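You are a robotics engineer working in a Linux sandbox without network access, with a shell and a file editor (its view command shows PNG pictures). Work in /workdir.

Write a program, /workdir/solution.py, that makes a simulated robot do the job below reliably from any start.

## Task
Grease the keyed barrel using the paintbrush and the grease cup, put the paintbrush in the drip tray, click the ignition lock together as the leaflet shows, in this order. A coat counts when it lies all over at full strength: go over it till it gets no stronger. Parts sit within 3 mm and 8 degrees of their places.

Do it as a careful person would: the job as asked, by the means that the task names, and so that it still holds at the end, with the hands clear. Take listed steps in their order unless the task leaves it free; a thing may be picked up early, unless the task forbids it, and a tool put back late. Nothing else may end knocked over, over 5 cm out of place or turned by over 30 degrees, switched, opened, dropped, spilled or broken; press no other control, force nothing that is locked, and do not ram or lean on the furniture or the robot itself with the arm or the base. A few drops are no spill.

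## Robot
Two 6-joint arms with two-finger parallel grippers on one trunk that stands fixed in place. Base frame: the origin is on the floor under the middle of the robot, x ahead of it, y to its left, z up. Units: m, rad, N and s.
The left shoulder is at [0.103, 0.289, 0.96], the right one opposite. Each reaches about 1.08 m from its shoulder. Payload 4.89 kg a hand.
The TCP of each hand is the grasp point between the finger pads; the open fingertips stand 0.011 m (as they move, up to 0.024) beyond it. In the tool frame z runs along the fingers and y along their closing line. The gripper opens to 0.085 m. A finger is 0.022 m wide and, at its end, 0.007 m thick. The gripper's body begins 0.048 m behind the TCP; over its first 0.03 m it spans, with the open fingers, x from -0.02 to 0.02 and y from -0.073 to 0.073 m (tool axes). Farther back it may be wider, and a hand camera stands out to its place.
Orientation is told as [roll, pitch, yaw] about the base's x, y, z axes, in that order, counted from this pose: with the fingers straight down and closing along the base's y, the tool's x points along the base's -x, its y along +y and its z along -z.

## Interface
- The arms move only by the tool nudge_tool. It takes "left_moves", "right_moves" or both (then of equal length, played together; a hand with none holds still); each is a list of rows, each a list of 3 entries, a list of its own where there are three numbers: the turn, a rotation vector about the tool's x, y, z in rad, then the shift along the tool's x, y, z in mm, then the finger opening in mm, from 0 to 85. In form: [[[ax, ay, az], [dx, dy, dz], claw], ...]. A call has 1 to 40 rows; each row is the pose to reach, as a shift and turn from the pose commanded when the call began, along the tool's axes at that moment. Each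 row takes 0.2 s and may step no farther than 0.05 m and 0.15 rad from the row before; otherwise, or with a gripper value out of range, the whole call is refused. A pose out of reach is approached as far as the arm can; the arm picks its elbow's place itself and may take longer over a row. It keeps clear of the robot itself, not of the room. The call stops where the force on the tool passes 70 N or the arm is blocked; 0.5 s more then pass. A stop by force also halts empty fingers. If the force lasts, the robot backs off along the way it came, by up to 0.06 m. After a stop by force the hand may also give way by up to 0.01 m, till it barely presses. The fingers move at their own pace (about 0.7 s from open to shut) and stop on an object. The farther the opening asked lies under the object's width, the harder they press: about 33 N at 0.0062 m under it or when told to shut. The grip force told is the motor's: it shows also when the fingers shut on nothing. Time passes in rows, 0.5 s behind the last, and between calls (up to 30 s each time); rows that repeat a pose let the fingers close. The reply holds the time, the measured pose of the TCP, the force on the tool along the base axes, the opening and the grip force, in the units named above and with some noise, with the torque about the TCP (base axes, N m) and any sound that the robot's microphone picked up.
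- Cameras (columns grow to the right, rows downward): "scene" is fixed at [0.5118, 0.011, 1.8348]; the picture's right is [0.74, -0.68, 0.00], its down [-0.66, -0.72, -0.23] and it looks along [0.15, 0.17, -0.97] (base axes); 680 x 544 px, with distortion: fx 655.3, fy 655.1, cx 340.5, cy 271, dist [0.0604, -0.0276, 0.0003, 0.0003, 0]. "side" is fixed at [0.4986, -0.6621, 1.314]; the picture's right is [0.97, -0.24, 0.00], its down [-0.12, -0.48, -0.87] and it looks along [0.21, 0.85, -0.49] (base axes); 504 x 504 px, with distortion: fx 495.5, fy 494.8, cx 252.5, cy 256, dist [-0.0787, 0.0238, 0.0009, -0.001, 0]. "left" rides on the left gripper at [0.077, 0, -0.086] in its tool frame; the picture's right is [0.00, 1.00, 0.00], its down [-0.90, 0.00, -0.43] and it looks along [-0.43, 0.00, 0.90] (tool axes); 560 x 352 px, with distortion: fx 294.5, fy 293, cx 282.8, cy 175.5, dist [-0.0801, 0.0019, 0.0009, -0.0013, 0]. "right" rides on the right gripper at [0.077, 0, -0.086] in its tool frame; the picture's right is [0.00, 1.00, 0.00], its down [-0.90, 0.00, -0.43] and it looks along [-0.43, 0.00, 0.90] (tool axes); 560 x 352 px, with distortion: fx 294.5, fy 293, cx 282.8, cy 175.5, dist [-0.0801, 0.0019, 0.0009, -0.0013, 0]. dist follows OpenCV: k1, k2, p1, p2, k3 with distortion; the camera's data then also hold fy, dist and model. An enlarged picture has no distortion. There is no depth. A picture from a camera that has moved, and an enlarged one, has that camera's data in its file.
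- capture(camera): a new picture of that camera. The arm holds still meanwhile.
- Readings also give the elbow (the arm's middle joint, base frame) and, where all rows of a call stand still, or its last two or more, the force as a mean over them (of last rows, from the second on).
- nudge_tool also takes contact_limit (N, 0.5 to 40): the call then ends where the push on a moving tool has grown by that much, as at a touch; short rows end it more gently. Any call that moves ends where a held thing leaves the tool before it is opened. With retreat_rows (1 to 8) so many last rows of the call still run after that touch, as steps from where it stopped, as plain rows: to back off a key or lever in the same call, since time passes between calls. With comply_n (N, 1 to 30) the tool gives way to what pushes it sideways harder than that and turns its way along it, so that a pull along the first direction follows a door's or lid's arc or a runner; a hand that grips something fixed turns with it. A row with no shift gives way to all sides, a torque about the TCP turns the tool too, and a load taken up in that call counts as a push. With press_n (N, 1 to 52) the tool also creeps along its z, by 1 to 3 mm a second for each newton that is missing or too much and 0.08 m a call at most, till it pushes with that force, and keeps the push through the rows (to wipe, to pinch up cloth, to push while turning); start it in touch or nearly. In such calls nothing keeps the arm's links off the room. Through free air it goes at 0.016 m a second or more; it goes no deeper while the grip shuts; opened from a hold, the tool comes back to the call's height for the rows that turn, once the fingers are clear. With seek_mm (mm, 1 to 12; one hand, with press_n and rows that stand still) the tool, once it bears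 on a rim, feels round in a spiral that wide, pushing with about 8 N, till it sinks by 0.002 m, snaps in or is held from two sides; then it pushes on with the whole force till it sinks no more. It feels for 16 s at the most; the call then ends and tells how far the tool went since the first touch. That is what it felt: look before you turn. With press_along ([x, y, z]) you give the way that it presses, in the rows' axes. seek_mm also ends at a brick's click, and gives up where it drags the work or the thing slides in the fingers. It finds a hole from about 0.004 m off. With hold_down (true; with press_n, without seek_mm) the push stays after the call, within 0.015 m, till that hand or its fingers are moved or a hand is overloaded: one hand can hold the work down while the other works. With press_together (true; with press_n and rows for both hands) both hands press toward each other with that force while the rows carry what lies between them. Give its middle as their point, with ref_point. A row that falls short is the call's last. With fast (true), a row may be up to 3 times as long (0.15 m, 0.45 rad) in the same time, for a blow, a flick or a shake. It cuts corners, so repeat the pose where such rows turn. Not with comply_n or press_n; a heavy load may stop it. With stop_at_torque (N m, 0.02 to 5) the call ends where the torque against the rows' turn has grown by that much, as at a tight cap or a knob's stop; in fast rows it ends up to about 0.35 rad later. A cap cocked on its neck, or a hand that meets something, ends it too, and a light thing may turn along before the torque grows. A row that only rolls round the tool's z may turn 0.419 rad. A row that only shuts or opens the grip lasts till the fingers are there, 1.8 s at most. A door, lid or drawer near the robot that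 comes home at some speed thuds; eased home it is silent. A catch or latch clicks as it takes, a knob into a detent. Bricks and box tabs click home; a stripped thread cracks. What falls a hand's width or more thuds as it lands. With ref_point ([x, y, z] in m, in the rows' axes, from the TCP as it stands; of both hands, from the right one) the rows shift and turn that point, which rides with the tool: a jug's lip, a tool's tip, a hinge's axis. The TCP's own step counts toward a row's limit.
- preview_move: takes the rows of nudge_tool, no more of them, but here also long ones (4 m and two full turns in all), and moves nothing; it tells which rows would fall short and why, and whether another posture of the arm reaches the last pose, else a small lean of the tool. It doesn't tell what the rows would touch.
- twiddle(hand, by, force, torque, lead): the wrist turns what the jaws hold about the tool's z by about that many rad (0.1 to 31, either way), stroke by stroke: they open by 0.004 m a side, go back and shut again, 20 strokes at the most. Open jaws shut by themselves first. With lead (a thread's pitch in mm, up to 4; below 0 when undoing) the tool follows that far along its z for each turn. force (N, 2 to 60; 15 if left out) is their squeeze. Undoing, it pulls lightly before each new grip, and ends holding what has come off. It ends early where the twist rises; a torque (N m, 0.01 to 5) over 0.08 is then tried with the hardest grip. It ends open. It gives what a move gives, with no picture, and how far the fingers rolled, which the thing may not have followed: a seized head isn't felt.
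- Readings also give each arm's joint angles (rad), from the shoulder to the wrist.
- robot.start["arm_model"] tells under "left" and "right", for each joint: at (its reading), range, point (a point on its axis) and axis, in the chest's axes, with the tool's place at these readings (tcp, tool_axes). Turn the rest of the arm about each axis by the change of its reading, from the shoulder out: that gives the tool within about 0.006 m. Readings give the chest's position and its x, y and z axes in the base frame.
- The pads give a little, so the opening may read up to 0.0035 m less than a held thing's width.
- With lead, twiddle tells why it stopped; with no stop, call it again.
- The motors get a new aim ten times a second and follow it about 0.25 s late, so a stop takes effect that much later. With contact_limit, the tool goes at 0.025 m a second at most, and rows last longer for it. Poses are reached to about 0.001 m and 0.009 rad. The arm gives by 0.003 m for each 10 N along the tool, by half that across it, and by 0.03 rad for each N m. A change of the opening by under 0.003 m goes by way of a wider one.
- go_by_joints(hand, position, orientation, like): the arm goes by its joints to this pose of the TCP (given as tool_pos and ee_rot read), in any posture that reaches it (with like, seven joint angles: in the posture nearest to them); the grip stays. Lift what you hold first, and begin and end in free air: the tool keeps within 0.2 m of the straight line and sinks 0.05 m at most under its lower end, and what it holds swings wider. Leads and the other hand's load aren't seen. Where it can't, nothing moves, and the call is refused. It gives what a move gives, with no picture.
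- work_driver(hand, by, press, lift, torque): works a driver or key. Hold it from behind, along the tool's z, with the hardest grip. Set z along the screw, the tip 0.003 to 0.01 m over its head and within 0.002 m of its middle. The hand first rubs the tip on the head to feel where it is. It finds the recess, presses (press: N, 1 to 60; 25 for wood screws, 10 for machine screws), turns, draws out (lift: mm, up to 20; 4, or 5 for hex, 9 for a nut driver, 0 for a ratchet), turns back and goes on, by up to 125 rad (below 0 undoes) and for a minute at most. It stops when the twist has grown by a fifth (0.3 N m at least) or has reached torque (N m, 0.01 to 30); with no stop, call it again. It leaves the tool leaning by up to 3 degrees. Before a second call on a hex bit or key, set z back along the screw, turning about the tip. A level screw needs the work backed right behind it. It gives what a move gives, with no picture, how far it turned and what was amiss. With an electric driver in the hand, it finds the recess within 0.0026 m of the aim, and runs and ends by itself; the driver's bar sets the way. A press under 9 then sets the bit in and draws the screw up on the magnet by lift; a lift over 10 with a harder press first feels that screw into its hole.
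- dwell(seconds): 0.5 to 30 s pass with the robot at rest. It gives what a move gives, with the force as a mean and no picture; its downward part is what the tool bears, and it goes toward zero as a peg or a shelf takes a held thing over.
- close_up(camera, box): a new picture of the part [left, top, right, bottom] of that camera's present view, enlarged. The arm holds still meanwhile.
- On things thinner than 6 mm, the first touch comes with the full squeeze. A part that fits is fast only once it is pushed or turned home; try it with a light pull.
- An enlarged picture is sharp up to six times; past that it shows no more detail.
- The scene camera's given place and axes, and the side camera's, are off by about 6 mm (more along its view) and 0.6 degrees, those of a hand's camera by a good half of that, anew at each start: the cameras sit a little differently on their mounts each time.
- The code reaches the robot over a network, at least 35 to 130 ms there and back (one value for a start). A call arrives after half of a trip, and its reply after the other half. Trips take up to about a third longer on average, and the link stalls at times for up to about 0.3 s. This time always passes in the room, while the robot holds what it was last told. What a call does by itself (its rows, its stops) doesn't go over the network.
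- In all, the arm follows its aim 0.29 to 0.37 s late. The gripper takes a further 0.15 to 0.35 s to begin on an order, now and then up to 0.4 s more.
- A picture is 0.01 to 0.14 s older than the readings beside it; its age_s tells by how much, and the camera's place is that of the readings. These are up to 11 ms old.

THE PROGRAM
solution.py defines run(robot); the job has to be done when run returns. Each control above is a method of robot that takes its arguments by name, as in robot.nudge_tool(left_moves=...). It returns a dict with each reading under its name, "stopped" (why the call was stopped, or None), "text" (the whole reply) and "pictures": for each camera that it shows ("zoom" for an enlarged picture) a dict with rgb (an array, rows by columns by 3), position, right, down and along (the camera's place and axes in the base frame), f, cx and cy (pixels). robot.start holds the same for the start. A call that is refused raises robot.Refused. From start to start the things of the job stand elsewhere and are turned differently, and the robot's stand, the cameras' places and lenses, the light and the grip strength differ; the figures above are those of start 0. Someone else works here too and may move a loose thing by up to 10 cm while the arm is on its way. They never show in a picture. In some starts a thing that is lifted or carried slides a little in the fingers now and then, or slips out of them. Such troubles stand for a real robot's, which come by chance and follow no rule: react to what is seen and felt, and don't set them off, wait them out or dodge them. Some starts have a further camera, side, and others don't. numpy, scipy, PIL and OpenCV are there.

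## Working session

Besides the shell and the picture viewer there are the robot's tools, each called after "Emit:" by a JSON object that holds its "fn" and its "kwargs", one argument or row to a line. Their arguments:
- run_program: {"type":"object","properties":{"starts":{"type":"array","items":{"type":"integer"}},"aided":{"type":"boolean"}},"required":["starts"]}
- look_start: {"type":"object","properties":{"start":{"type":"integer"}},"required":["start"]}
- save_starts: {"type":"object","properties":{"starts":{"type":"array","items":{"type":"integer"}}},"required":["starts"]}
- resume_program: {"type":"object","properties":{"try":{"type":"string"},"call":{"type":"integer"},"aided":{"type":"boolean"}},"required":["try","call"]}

Start 0 reads:
time: 0.0
left_tool_pos: [0.5435, 0.4375, 1.1664]
left_ee_rot: [0.0, 0.0, 0.0]
left_ft_force: [0.6, 0.6, -0.8]
left_torque: [0.02, 0.03, 0.02]
left_gripper_width: 0.0852
left_gripper_force: 0.0
left_joint angles: [-0.318, -0.063, 0.0, 1.571, 1.508, 1.571, -0.318]
left_elbow: [0.0384, 0.4033, 1.3874]
right_tool_pos: [0.385, -0.05, 1.2189]
right_ee_rot: [0.0, 0.0, 0.0]
right_ft_force: [0.1, -0.5, 0.9]
right_torque: [-0.02, -0.01, -0.01]
right_gripper_width: 0.0852
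right_gripper_force: 0.1
right_joint angles: [0.574, -0.024, 0.0, 1.401, 1.375, 1.571, 0.574]
right_elbow: [0.0469, -0.4208, 1.385]
chest position: [-0.0001, 0.0, 0.9598]
chest axes: [[1.0, 0.0, 0.0], [0.0, 1.0, 0.0], [0.0, 0.0, 1.0]]
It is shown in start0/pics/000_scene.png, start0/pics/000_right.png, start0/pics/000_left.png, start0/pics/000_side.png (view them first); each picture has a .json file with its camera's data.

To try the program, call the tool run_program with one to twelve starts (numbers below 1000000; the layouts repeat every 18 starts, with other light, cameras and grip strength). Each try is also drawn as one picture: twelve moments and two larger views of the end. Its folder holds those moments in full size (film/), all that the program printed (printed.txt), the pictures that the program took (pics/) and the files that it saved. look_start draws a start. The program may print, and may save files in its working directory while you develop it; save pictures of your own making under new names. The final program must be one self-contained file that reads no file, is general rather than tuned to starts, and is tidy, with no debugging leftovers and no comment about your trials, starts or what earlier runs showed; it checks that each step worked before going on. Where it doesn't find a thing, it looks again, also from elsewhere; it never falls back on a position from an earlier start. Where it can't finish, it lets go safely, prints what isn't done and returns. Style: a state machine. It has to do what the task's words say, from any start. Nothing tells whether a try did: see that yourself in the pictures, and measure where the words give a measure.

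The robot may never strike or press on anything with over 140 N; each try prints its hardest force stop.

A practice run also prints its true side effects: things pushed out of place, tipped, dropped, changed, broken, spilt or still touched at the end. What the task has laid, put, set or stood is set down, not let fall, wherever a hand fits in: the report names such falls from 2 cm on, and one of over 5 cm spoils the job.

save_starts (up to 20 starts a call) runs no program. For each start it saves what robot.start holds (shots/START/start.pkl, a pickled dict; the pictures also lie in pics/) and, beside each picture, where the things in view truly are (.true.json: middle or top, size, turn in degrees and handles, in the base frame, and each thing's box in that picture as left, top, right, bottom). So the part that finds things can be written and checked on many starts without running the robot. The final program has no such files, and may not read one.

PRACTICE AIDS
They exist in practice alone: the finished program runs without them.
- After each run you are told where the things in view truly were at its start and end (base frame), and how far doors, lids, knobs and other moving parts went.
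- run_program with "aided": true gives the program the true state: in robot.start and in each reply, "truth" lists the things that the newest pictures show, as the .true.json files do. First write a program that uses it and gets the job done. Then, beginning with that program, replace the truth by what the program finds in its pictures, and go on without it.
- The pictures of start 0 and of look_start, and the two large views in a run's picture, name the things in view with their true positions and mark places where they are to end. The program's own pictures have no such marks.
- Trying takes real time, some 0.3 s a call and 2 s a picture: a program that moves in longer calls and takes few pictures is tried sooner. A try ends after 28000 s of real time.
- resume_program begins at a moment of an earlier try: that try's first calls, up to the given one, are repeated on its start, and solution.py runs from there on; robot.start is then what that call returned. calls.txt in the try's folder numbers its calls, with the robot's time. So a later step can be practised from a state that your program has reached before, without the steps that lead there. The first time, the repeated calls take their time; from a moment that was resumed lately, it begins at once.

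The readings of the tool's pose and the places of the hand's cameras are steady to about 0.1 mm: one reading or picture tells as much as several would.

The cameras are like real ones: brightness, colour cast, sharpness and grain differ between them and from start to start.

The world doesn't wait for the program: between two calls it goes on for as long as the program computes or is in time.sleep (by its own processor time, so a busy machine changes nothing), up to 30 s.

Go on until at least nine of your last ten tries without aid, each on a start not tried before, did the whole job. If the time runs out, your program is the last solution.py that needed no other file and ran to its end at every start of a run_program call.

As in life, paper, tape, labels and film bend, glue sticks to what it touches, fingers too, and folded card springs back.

```bash
cd /workdir; ls -laR . | head -50; cat start0/pics/*.json; nproc; free -g; python3 -c "import cv2, scipy, numpy; print(cv2.__version__, scipy.__version__, numpy.__version__)"
```

```text
.:
total 16
drwxr-xr-x  4 agent agent 4096 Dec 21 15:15 .
drwxr-xr-x 22 root  root  4096 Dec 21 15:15 ..
drwxr-xr-x  2 agent agent 4096 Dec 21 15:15 pics
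drwxr-xr-x  3 agent agent 4096 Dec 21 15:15 start0

./pics:
total 8
drwxr-xr-x 2 agent agent 4096 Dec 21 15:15 .
drwxr-xr-x 4 agent agent 4096 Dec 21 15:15 ..

./start0:
total 12
drwxr-xr-x 3 agent agent 4096 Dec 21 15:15 .
drwxr-xr-x 4 agent agent 4096 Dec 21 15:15 ..
drwxr-xr-x 2 agent agent 4096 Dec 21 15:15 pics

./start0/pics:
total 1304
drwxr-xr-x 2 agent agent   4096 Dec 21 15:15 .
drwxr-xr-x 3 agent agent   4096 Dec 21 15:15 ..
-rw-r--r-- 1 agent agent    275 Jan  1  1970 000_left.json
-rw-r--r-- 1 agent agent 249361 Jan  1  1970 000_left.png
-rw-r--r-- 1 agent agent    277 Jan  1  1970 000_right.json
-rw-r--r-- 1 agent agent 229333 Jan  1  1970 000_right.png
-rw-r--r-- 1 agent agent    273 Jan  1  1970 000_scene.json
-rw-r--r-- 1 agent agent 483191 Jan  1  1970 000_scene.png
-rw-r--r-- 1 agent agent    275 Jan  1  1970 000_side.json
-rw-r--r-- 1 agent agent 344561 Jan  1  1970 000_side.png
{"position": [0.4669, 0.4375, 1.253], "right": [0.0005, 1.0, -0.0007], "down": [0.9022, -0.0001, 0.4313], "along": [0.4313, -0.0007, -0.9022], "f": 294.5, "cx": 282.8, "cy": 175.5, "fy": 293.0, "dist": [-0.0801, 0.0019, 0.0009, -0.0013, 0], "model": "radial", "age_s": 0.028}{"position": [0.3075, -0.0496, 1.3044], "right": [0.0004, 1.0, -0.0007], "down": [0.9021, -0.0001, 0.4316], "along": [0.4316, -0.0008, -0.9021], "f": 294.5, "cx": 282.8, "cy": 175.5, "fy": 293.0, "dist": [-0.0801, 0.0019, 0.0009, -0.0013, 0], "model": "radial", "age_s": 0.034}{"position": [0.5118, 0.011, 1.8348], "right": [0.737, -0.6759, 0.0], "down": [-0.6586, -0.718, -0.2252], "along": [0.1522, 0.1659, -0.9743], "f": 655.3, "cx": 340.5, "cy": 271.0, "fy": 655.1, "dist": [0.0604, -0.0276, 0.0003, 0.0003, 0], "model": "radial", "age_s": 0.098}{"position": [0.4986, -0.6621, 1.314], "right": [0.9717, -0.2364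, 0.0], "down": [-0.1157, -0.4757, -0.872], "along": [0.2061, 0.8473, -0.4896], "f": 495.5, "cx": 252.5, "cy": 256.0, "fy": 494.8, "dist": [-0.0787, 0.0238, 0.0009, -0.001, 0], "model": "radial", "age_s": 0.108}2
               total        used        free      shared  buff/cache   available
Mem:               3           0           3           0           0           3
Swap:              0           0           0
4.12.0 1.16.1 2.3.5
```

View /workdir/start0/pics/000_scene.png

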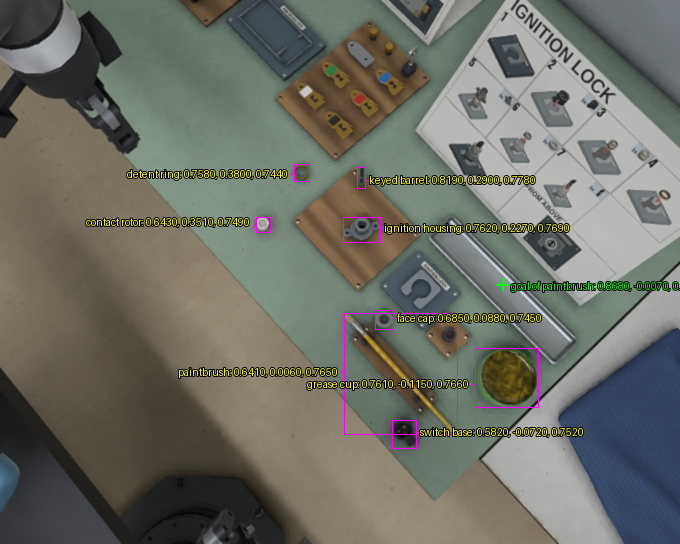

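View /workdir/start0/pics/000_right.png

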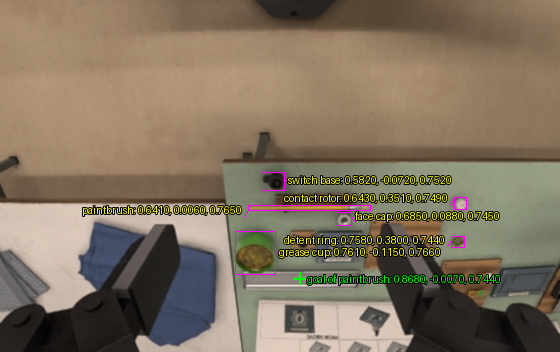

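View /workdir/start0/pics/000_left.png

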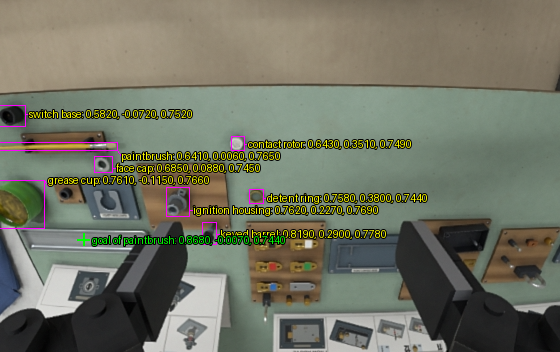

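View /workdir/start0/pics/000_side.png

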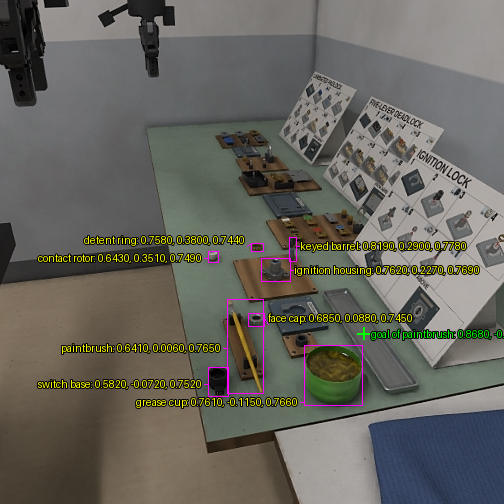

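Emit:
{"fn": "save_starts", "kwargs": {
  "starts": [0,1,2,3,4,5,6,7,8,9,10,11,12,13,14,15,16,17]
}}

```text
shots/0: start.pkl, pics/000_scene.true.json, pics/000_right.true.json, pics/000_left.true.json, pics/000_side.true.json
shots/1: start.pkl, pics/000_scene.true.json, pics/000_right.true.json, pics/000_left.true.json, pics/000_side.true.json
shots/2: start.pkl, pics/000_scene.true.json, pics/000_right.true.json, pics/000_left.true.json, pics/000_side.true.json
shots/3: start.pkl, pics/000_scene.true.json, pics/000_right.true.json, pics/000_left.true.json, pics/000_side.true.json
shots/4: start.pkl, pics/000_scene.true.json, pics/000_right.true.json, pics/000_left.true.json, pics/000_side.true.json
shots/5: start.pkl, pics/000_scene.true.json, pics/000_right.true.json, pics/000_left.true.json, pics/000_side.true.json
shots/6: start.pkl, pics/000_scene.true.json, pics/000_right.true.json, pics/000_left.true.json, pics/000_side.true.json
shots/7: start.pkl, pics/000_scene.true.json, pics/000_right.true.json, pics/000_left.true.json, pics/000_side.true.json
shots/8: start.pkl, pics/000_scene.true.json, pics/000_right.true.json, pics/000_left.true.json, pics/000_side.true.json
shots/9: start.pkl, pics/000_scene.true.json, pics/000_right.true.json, pics/000_left.true.json, pics/000_side.true.json
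shots/10: start.pkl, pics/000_scene.true.json, pics/000_right.true.json, pics/000_left.true.json, pics/000_side.true.json
shots/11: start.pkl, pics/000_scene.true.json, pics/000_right.true.json, pics/000_left.true.json, pics/000_side.true.json
shots/12: start.pkl, pics/000_scene.true.json, pics/000_right.true.json, pics/000_left.true.json, pics/000_side.true.json
shots/13: start.pkl, pics/000_scene.true.json, pics/000_right.true.json, pics/000_left.true.json, pics/000_side.true.json
shots/14: start.pkl, pics/000_scene.true.json, pics/000_right.true.json, pics/000_left.true.json, pics/000_side.true.json
shots/15: start.pkl, pics/000_scene.true.json, pics/000_right.true.json, pics/000_left.true.json, pics/000_side.true.json
shots/16: start.pkl, pics/000_scene.true.json, pics/000_right.true.json, pics/000_left.true.json, pics/000_side.true.json
shots/17: start.pkl, pics/000_scene.true.json, pics/000_right.true.json, pics/000_left.true.json, pics/000_side.true.json
```

```bash
cd /workdir; cat > solution.py <<'EOF'
import numpy as np
from PIL import Image
def run(robot):
    print({k:(v if k not in('pictures',) else list(v)) for k,v in robot.start.items()})
    n=0
    for box in ([410,0,680,310],[470,10,570,100],[510,70,610,150],[560,120,660,200],[600,165,680,245],[430,70,520,140],[475,115,565,185],[520,160,610,230],[425,125,515,195],[505,205,595,285],[290,160,420,300],[370,240,490,370],[330,300,470,450],[460,330,560,420]):
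        r=robot.close_up(camera='scene',box=box)
        n+=1
        print(r['text'])
    print({k:(v if k not in('pictures',) else list(v)) for k,v in r.items()})
    print({k:(v if k!='rgb' else v.shape) for k,v in r['pictures']['zoom'].items()})
EOF
```

```text
(no output)
```

Emit:
{"fn": "run_program", "kwargs": {
  "starts": [0],
  "aided": true
}}

```text
start 0: the program ran to its end; ended at 2 s after 14 calls; force stops 0; side effects: none; picture: runs/002_start0/film.png
truly, at the start (base frame, m): paintbrush middle [0.641, 0.006, 0.765], turned 90.0 degrees; keyed barrel middle [0.819, 0.29, 0.778], turned 135.0 degrees; grease cup middle [0.761, -0.115, 0.766], turned 47.0 degrees; drip tray top [0.868, -0.007, 0.744], turned -90.0 degrees; switch base middle [0.582, -0.072, 0.752], turned -4.0 degrees; contact rotor middle [0.643, 0.351, 0.749], turned -116.0 degrees; detent ring middle [0.758, 0.38, 0.744], turned 26.0 degrees; ignition housing middle [0.762, 0.227, 0.769], turned 152.0 degrees; face cap middle [0.685, 0.088, 0.745], turned 173.0 degrees
truly, at the end (base frame, m): paintbrush middle [0.641, 0.006, 0.765], turned 90.0 degrees; keyed barrel middle [0.819, 0.29, 0.778], turned 135.0 degrees; grease cup middle [0.761, -0.115, 0.766], turned 47.0 degrees; drip tray top [0.868, -0.007, 0.744], turned -90.0 degrees; switch base middle [0.582, -0.072, 0.752], turned -4.0 degrees; contact rotor middle [0.643, 0.351, 0.749], turned -116.0 degrees; detent ring middle [0.758, 0.38, 0.744], turned 26.0 degrees; ignition housing middle [0.762, 0.227, 0.769], turned 152.0 degrees; face cap middle [0.685, 0.088, 0.745], turned 173.0 degrees
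1, -0.0001, -1.0]], 'slides': [False, False, False, False, False, False, False], 'tcp': [0.3848, -0.0499, 0.2589], 'tool_axes': [[-1.0, 0.0, -0.0001], [0.0, 1.0, -0.0001], [0.0001, -0.0001, -1.0]]}}}
1.77 times; it has an f, cx and cy of its own
6.12 times; it has an f, cx and cy of its own
6.85 times; it has an f, cx and cy of its own
6.85 times; it has an f, cx and cy of its own
6.87 times; it has an f, cx and cy of its own
7.61 times; it has an f, cx and cy of its own
7.64 times; it has an f, cx and cy of its own
7.69 times; it has an f, cx and cy of its own
7.60 times; it has an f, cx and cy of its own
6.84 times; it has an f, cx and cy of its own
3.90 times; it has an f, cx and cy of its own
4.20 times; it has an f, cx and cy of its own
3.65 times; it has an f, cx and cy of its own
6.08 times; it has an f, cx and cy of its own
{'stopped': None, 'text': '6.08 times; it has an f, cx and cy of its own', '6.08 times; it has an f, cx and cy of its own': '', 'truth': [{'name': 'paintbrush', 'centre': [0.641, 0.006, 0.765], 'size': [0.261, 0.011, 0.008], 'yaw': 90.0, 'tilt': 0, 'foot_top_z': [0.761, 0.769]}, {'name': 'keyed barrel', 'centre': [0.819, 0.29, 0.778], 'size': [0.015, 0.024, 0.059], 'yaw': 135.0, 'tilt': 0, 'foot_top_z': [0.748, 0.807]}, {'name': 'grease cup', 'centre': [0.761, -0.115, 0.766], 'size': [0.089, 0.089, 0.052], 'yaw': 47.0, 'tilt': 0, 'foot_top_z': [0.74, 0.792]}, {'name': 'drip tray', 'top': [0.868, -0.007, 0.744], 'size': [0.288, 0.048], 'yaw': -90.0}, {'name': 'switch base', 'centre': [0.582, -0.072, 0.752], 'size': [0.032, 0.047, 0.024], 'yaw': -4.0, 'tilt': 0, 'foot_top_z': [0.74, 0.764]}, {'name': 'contact rotor', 'centre': [0.643, 0.351, 0.749], 'size': [0.022, 0.022, 0.018], 'yaw': -116.0, 'tilt': 0, 'foot_top_z': [0.74, 0.758]}, {'name': 'detent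 ring', 'centre': [0.758, 0.38, 0.744], 'size': [0.028, 0.028, 0.008], 'yaw': 26.0, 'tilt': 0, 'foot_top_z': [0.74, 0.748]}, {'name': 'ignition housing', 'centre': [0.762, 0.227, 0.769], 'size': [0.064, 0.039, 0.042], 'yaw': 152.0, 'tilt': 0, 'foot_top_z': [0.748, 0.79]}, {'name': 'face cap', 'centre': [0.685, 0.088, 0.745], 'size': [0.03, 0.03, 0.011], 'yaw': 173.0, 'tilt': 0, 'foot_top_z': [0.74, 0.751]}], 'pictures': ['zoom']}
{'position': array([0.5118, 0.011 , 1.8348]), 'right': array([ 0.737 , -0.6759,  0.    ]), 'down': array([-0.6586, -0.718 , -0.2252]), 'along': array([ 0.1522,  0.1659, -0.9743]), 'f': 3983.4, 'cx': -683.8, 'cy': -356.0, 'age_s': 0.088, 'rgb': (545, 680, 3)}
```

```bash
cd /workdir; ls -R runs | head -80; cat runs/002_start0/calls.txt; head -c 6000 runs/002_start0/printed.txt; cat shots/0/pics/000_scene.true.json
```

```text
runs:
002_start0

runs/002_start0:
calls.txt
film
film.png
pics
printed.txt
solution.py

runs/002_start0/film:
00_0s.png
01_0s.png
02_0s.png
03_0s.png
04_0s.png
05_0s.png
06_2s.png
07_2s.png
08_2s.png
09_2s.png
10_2s.png
11_2s.png

runs/002_start0/pics:
000_left.json
000_left.png
000_right.json
000_right.png
000_scene.json
000_scene.png
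000_side.json
000_side.png
001_zoom.json
001_zoom.png
002_zoom.json
002_zoom.png
003_zoom.json
003_zoom.png
004_zoom.json
004_zoom.png
005_zoom.json
005_zoom.png
006_zoom.json
006_zoom.png
007_zoom.json
007_zoom.png
008_zoom.json
008_zoom.png
009_zoom.json
009_zoom.png
010_zoom.json
010_zoom.png
011_zoom.json
011_zoom.png
012_zoom.json
012_zoom.png
013_zoom.json
013_zoom.png
014_zoom.json
014_zoom.png
1 0.1 s close_up
2 0.3 s close_up
3 0.4 s close_up
4 0.6 s close_up
5 0.7 s close_up
6 0.8 s close_up
7 0.9 s close_up
8 1.1 s close_up
9 1.2 s close_up
10 1.3 s close_up
11 1.4 s close_up
12 1.6 s close_up
13 1.7 s close_up
14 1.9 s close_up
{'stopped': None, 'text': 'time: 0.0\nleft_tool_pos: [0.5435, 0.4375, 1.1664]\nleft_ee_rot: [0.0, 0.0, 0.0]\nleft_ft_force: [0.6, 0.6, -0.8]\nleft_torque: [0.02, 0.03, 0.02]\nleft_gripper_width: 0.0852\nleft_gripper_force: 0.0\nleft_joint angles: [-0.318, -0.063, 0.0, 1.571, 1.508, 1.571, -0.318]\nleft_elbow: [0.0384, 0.4033, 1.3874]\nright_tool_pos: [0.385, -0.05, 1.2189]\nright_ee_rot: [0.0, 0.0, 0.0]\nright_ft_force: [0.1, -0.5, 0.9]\nright_torque: [-0.02, -0.01, -0.01]\nright_gripper_width: 0.0852\nright_gripper_force: 0.1\nright_joint angles: [0.574, -0.024, 0.0, 1.401, 1.375, 1.571, 0.574]\nright_elbow: [0.0469, -0.4208, 1.385]\nchest position: [-0.0001, 0.0, 0.9598]\nchest axes: [[1.0, 0.0, 0.0], [0.0, 1.0, 0.0], [0.0, 0.0, 1.0]]', 'time': 0.0, 'left_tool_pos': [0.5435, 0.4375, 1.1664], 'left_ee_rot': [0.0, 0.0, 0.0], 'left_ft_force': [0.6, 0.6, -0.8], 'left_torque': [0.02, 0.03, 0.02], 'left_gripper_width': 0.0852, 'left_gripper_force': 0.0, 'left_joint angles': [-0.318, -0.063, 0.0, 1.571, 1.508, 1.571, -0.318], 'left_elbow': [0.0384, 0.4033, 1.3874], 'right_tool_pos': [0.385, -0.05, 1.2189], 'right_ee_rot': [0.0, 0.0, 0.0], 'right_ft_force':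 [0.1, -0.5, 0.9], 'right_torque': [-0.02, -0.01, -0.01], 'right_gripper_width': 0.0852, 'right_gripper_force': 0.1, 'right_joint angles': [0.574, -0.024, 0.0, 1.401, 1.375, 1.571, 0.574], 'right_elbow': [0.0469, -0.4208, 1.385], 'chest position': [-0.0001, 0.0, 0.9598], 'chest axes': [[1.0, 0.0, 0.0], [0.0, 1.0, 0.0], [0.0, 0.0, 1.0]], 'truth': [{'name': 'paintbrush', 'centre': [0.641, 0.006, 0.765], 'size': [0.261, 0.011, 0.008], 'yaw': 90.0, 'tilt': 0, 'foot_top_z': [0.761, 0.769]}, {'name': 'keyed barrel', 'centre': [0.819, 0.29, 0.778], 'size': [0.015, 0.024, 0.059], 'yaw': 135.0, 'tilt': 0, 'foot_top_z': [0.748, 0.807]}, {'name': 'grease cup', 'centre': [0.761, -0.115, 0.766], 'size': [0.089, 0.089, 0.052], 'yaw': 47.0, 'tilt': 0, 'foot_top_z': [0.74, 0.792]}, {'name': 'drip tray', 'top': [0.868, -0.007, 0.744], 'size': [0.288, 0.048], 'yaw': -90.0}, {'name': 'switch base', 'centre': [0.582, -0.072, 0.752], 'size': [0.032, 0.047, 0.024], 'yaw': -4.0, 'tilt': 0, 'foot_top_z': [0.74, 0.764]}, {'name': 'contact rotor', 'centre': [0.643, 0.351, 0.749], 'size': [0.022, 0.022, 0.018], 'yaw': -116.0, 'tilt': 0, 'foot_top_z': [0.74, 0.758]}, {'name': 'detent ring', 'centre': [0.758, 0.38, 0.744], 'size': [0.028, 0.028, 0.008], 'yaw': 26.0, 'tilt': 0, 'foot_top_z': [0.74, 0.748]}, {'name': 'ignition housing', 'centre': [0.762, 0.227, 0.769], 'size': [0.064, 0.039, 0.042], 'yaw': 152.0, 'tilt': 0, 'foot_top_z': [0.748, 0.79]}, {'name': 'face cap', 'centre': [0.685, 0.088, 0.745], 'size': [0.03, 0.03, 0.011], 'yaw': 173.0, 'tilt': 0, 'foot_top_z': [0.74, 0.751]}], 'pictures': ['scene', 'right', 'left', 'side'], 'arm_model': {'left': {'at': [-0.31765, -0.06231, 0.0, 1.5708, 1.50849, 1.5708, -0.31765], 'range': [[-2.96706, 2.96706], [-1.65806, 1.95477], [0.0, 0.0], [0.03491, 2.86234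], [-1.15192, 4.76475], [-2.96706, 2.96706], [-3.05433, 3.05433]], 'point': [[0.06, 0.42, 0.0], [0.1031, 0.2889, 0.0], [0.1031, 0.2889, 0.0], [0.0371, 0.4051, 0.4242], [0.4087, 0.5273, 0.4486], [0.4484, 0.4066, 0.4486], [0.5434, 0.4378, 0.3486]], 'axis': [[0.0, 0.0, -1.0], [-0.3123, 0.95, 0.0], [0.0, 0.0, 0.0], [-0.3123, 0.95, 0.0], [0.3123, -0.95, 0.0], [0.95, 0.3123, -0.0001], [0.0001, 0.0001, 1.0]], 'slides': [False, False, False, False, False, False, False], 'tcp': [0.5434, 0.4378, 0.2065], 'tool_axes': [[-1.0, 0.0, 0.0001], [0.0, 1.0, -0.0001], [-0.0001, -0.0001, -1.0]]}, 'right': {'at': [0.57509, -0.02513, 0.0, 1.4008, 1.37549, 1.57097, 0.57509], 'range': [[-2.96706, 2.96706], [-1.65806, 1.95477], [0.0, 0.0], [0.03491, 2.86234], [-1.15192, 4.76475], [-2.96706, 2.96706], [-3.05433, 3.05433]], 'point': [[0.06, -0.42, 0.0], [-0.0151, -0.3042, 0.0], [-0.0151, -0.3042, 0.0], [0.0472, -0.4199, 0.4249], [0.3699, -0.2108, 0.5009], [0.3008, -0.1042, 0.5009], [0.3848, -0.0498, 0.4009]], 'axis': [[0.0, 0.0, 1.0], [-0.5439, 0.8392, 0.0], [0.0, 0.0, 0.0], [-0.5439, 0.8392, 0.0], [0.5439, -0.8392, 0.0], [-0.8392, -0.5439, 0.0], [0.0001, -0.0001, -1.0]], 'slides': [False, False, False, False, False, False, False], 'tcp': [0.3848, -0.0499, 0.2589], 'tool_axes': [[-1.0, 0.0, -0.0001], [0.0, 1.0, -0.0001], [0.0001, -0.0001, -1.0]]}}}
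1.77 times; it has an f, cx and cy of its own
6.12 times; it has an f, cx and cy of its own
6.85 times; it has an f, cx and cy of its own
6.85 times; it has an f, cx and cy of its own
6.87 times; it has an f, cx and cy of its own
7.61 times; it has an f, cx and cy of its own
7.64 times; it has an f, cx and cy of its own
7.69 times; it has an f, cx and cy of its own
7.60 times; it has an f, cx and cy of its own
6.84 times; it has an f, cx and cy of its own
3.90 times; it has an f, cx and cy of its own
4.20 times; it has an f, cx and cy of its own
3.65 times; it has an f, cx and cy of its own
6.08 times; it has an f, cx and cy of its own
{'stopped': None, 'text': '6.08 times; it has an f, cx and cy of its own', '6.08 times; it has an f, cx and cy of its own': '', 'truth': [{'name': 'paintbrush', 'centre': [0.641, 0.006, 0.765], 'size': [0.261, 0.011, 0.008], 'yaw': 90.0, 'tilt': 0, 'foot_top_z': [0.761, 0.769]}, {'name': 'keyed barrel', 'centre': [0.819, 0.29, 0.778], 'size': [0.015, 0.024, 0.059], 'yaw': 135.0, 'tilt': 0, 'foot_top_z': [0.748, 0.807]}, {'name': 'grease cup', 'centre': [0.761, -0.115, 0.766], 'size': [0.089, 0.089, 0.052], 'yaw': 47.0, 'tilt': 0, 'foot_top_z': [0.74, 0.792]}, {'name': 'drip tray', 'top': [0.868, -0.007, 0.744], 'size': [0.288, 0.048], 'yaw': -90.0}, {'name': 'switch base', 'centre': [0.582, -0.072, 0.752], 'size': [0.032, 0.047, 0.024], 'yaw': -4.0, 'tilt': 0, 'foot_top_z': [0.74, 0.764]}, {'name': 'contact rotor', 'centre': [0.643, 0.351, 0.749], 'size': [0.022, 0.022, 0.018], 'yaw': -116.0, 'tilt': 0, 'foot_top_z': [0.74, 0.758]}, {'name': 'detent ring', 'centre': [0.758, 0.38, 0.744], 'size': [0.028, 0.028, 0.008], 'ya{"time_s": 0.0, "things": [{"name": "paintbrush", "centre": [0.641, 0.006, 0.765], "size": [0.261, 0.011, 0.008], "yaw":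 90.0, "tilt": 0, "foot_top_z": [0.761, 0.769], "box": [344, 313, 457, 434]}, {"name": "keyed barrel", "centre": [0.819, 0.29, 0.778], "size": [0.015, 0.024, 0.059], "yaw": 135.0, "tilt": 0, "foot_top_z": [0.748, 0.807], "box": [357, 167, 365, 188]}, {"name": "grease cup", "centre": [0.761, -0.115, 0.766], "size": [0.089, 0.089, 0.052], "yaw": 47.0, "tilt": 0, "foot_top_z": [0.74, 0.792], "box": [475, 348, 538, 407]}, {"name": "drip tray", "top": [0.868, -0.007, 0.744], "size": [0.288, 0.048], "yaw": -90.0}, {"name": "switch base", "centre": [0.582, -0.072, 0.752], "size": [0.032, 0.047, 0.024], "yaw": -4.0, "tilt": 0, "foot_top_z": [0.74, 0.764], "box": [392, 420, 416, 448]}, {"name": "contact rotor", "centre": [0.643, 0.351, 0.749], "size": [0.022, 0.022, 0.018], "yaw": -116.0, "tilt": 0, "foot_top_z": [0.74, 0.758], "box": [256, 217, 270, 232]}, {"name": "detent ring", "centre": [0.758, 0.38, 0.744], "size": [0.028, 0.028, 0.008], "yaw": 26.0, "tilt": 0, "foot_top_z": [0.74, 0.748], "box": [294, 164, 309, 181]}, {"name": "ignition housing", "centre": [0.762, 0.227, 0.769], "size": [0.064, 0.039, 0.042], "yaw": 152.0, "tilt": 0, "foot_top_z": [0.748, 0.79], "box": [343, 217, 380, 242]}, {"name": "face cap", "centre": [0.685, 0.088, 0.745], "size": [0.03, 0.03, 0.011], "yaw": 173.0, "tilt": 0, "foot_top_z": [0.74, 0.751], "box": [375, 310, 393, 329]}]}
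```

View /workdir/runs/002_start0/pics/001_zoom.png

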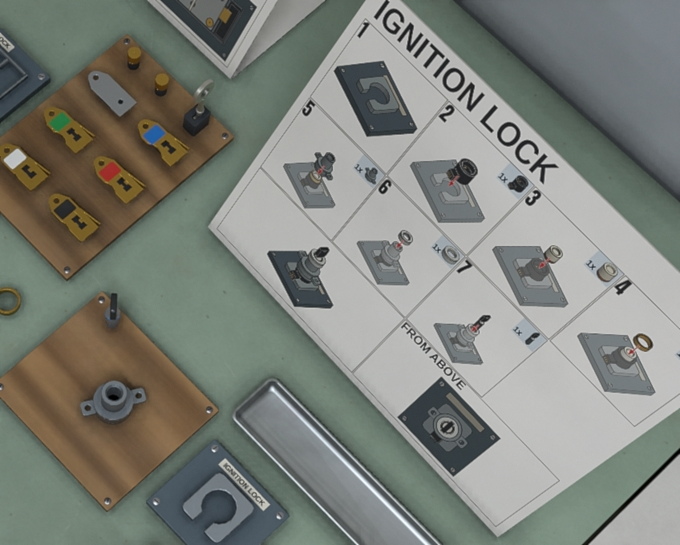

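```bash
cd /workdir; mkdir -p tmp tools; cat > tools/mont.py <<'EOF'
import sys
from PIL import Image, ImageDraw
def mont(files,out,cols=3,w=500,labels=True):
    ims=[Image.open(f).convert('RGB') for f in files]
    ims=[i.resize((w,int(i.height*w/i.width)),Image.LANCZOS) for i in ims]
    h=max(i.height for i in ims)
    rows=(len(ims)+cols-1)//cols
    M=Image.new('RGB',(cols*w,rows*h))
    for k,i in enumerate(ims):
        if labels: ImageDraw.Draw(i).text((3,3),'/'.join(files[k].split('/')[-3:]).replace('pics/',''),fill=(255,0,0))
        M.paste(i,((k%cols)*w,(k//cols)*h))
    M.save(out)
if __name__=='__main__':
    mont(sys.argv[4:],sys.argv[1],int(sys.argv[2]),int(sys.argv[3]))
EOF
python3 tools/mont.py tmp/m.png 3 600 runs/002_start0/pics/00{2,3,4,5,6,7,8,9}_zoom.png runs/002_start0/pics/010_zoom.png;python3 tools/mont.py tmp/m2.png 2 650 runs/002_start0/pics/01{1,2,3,4}_zoom.png
```

```text
(no output)
```

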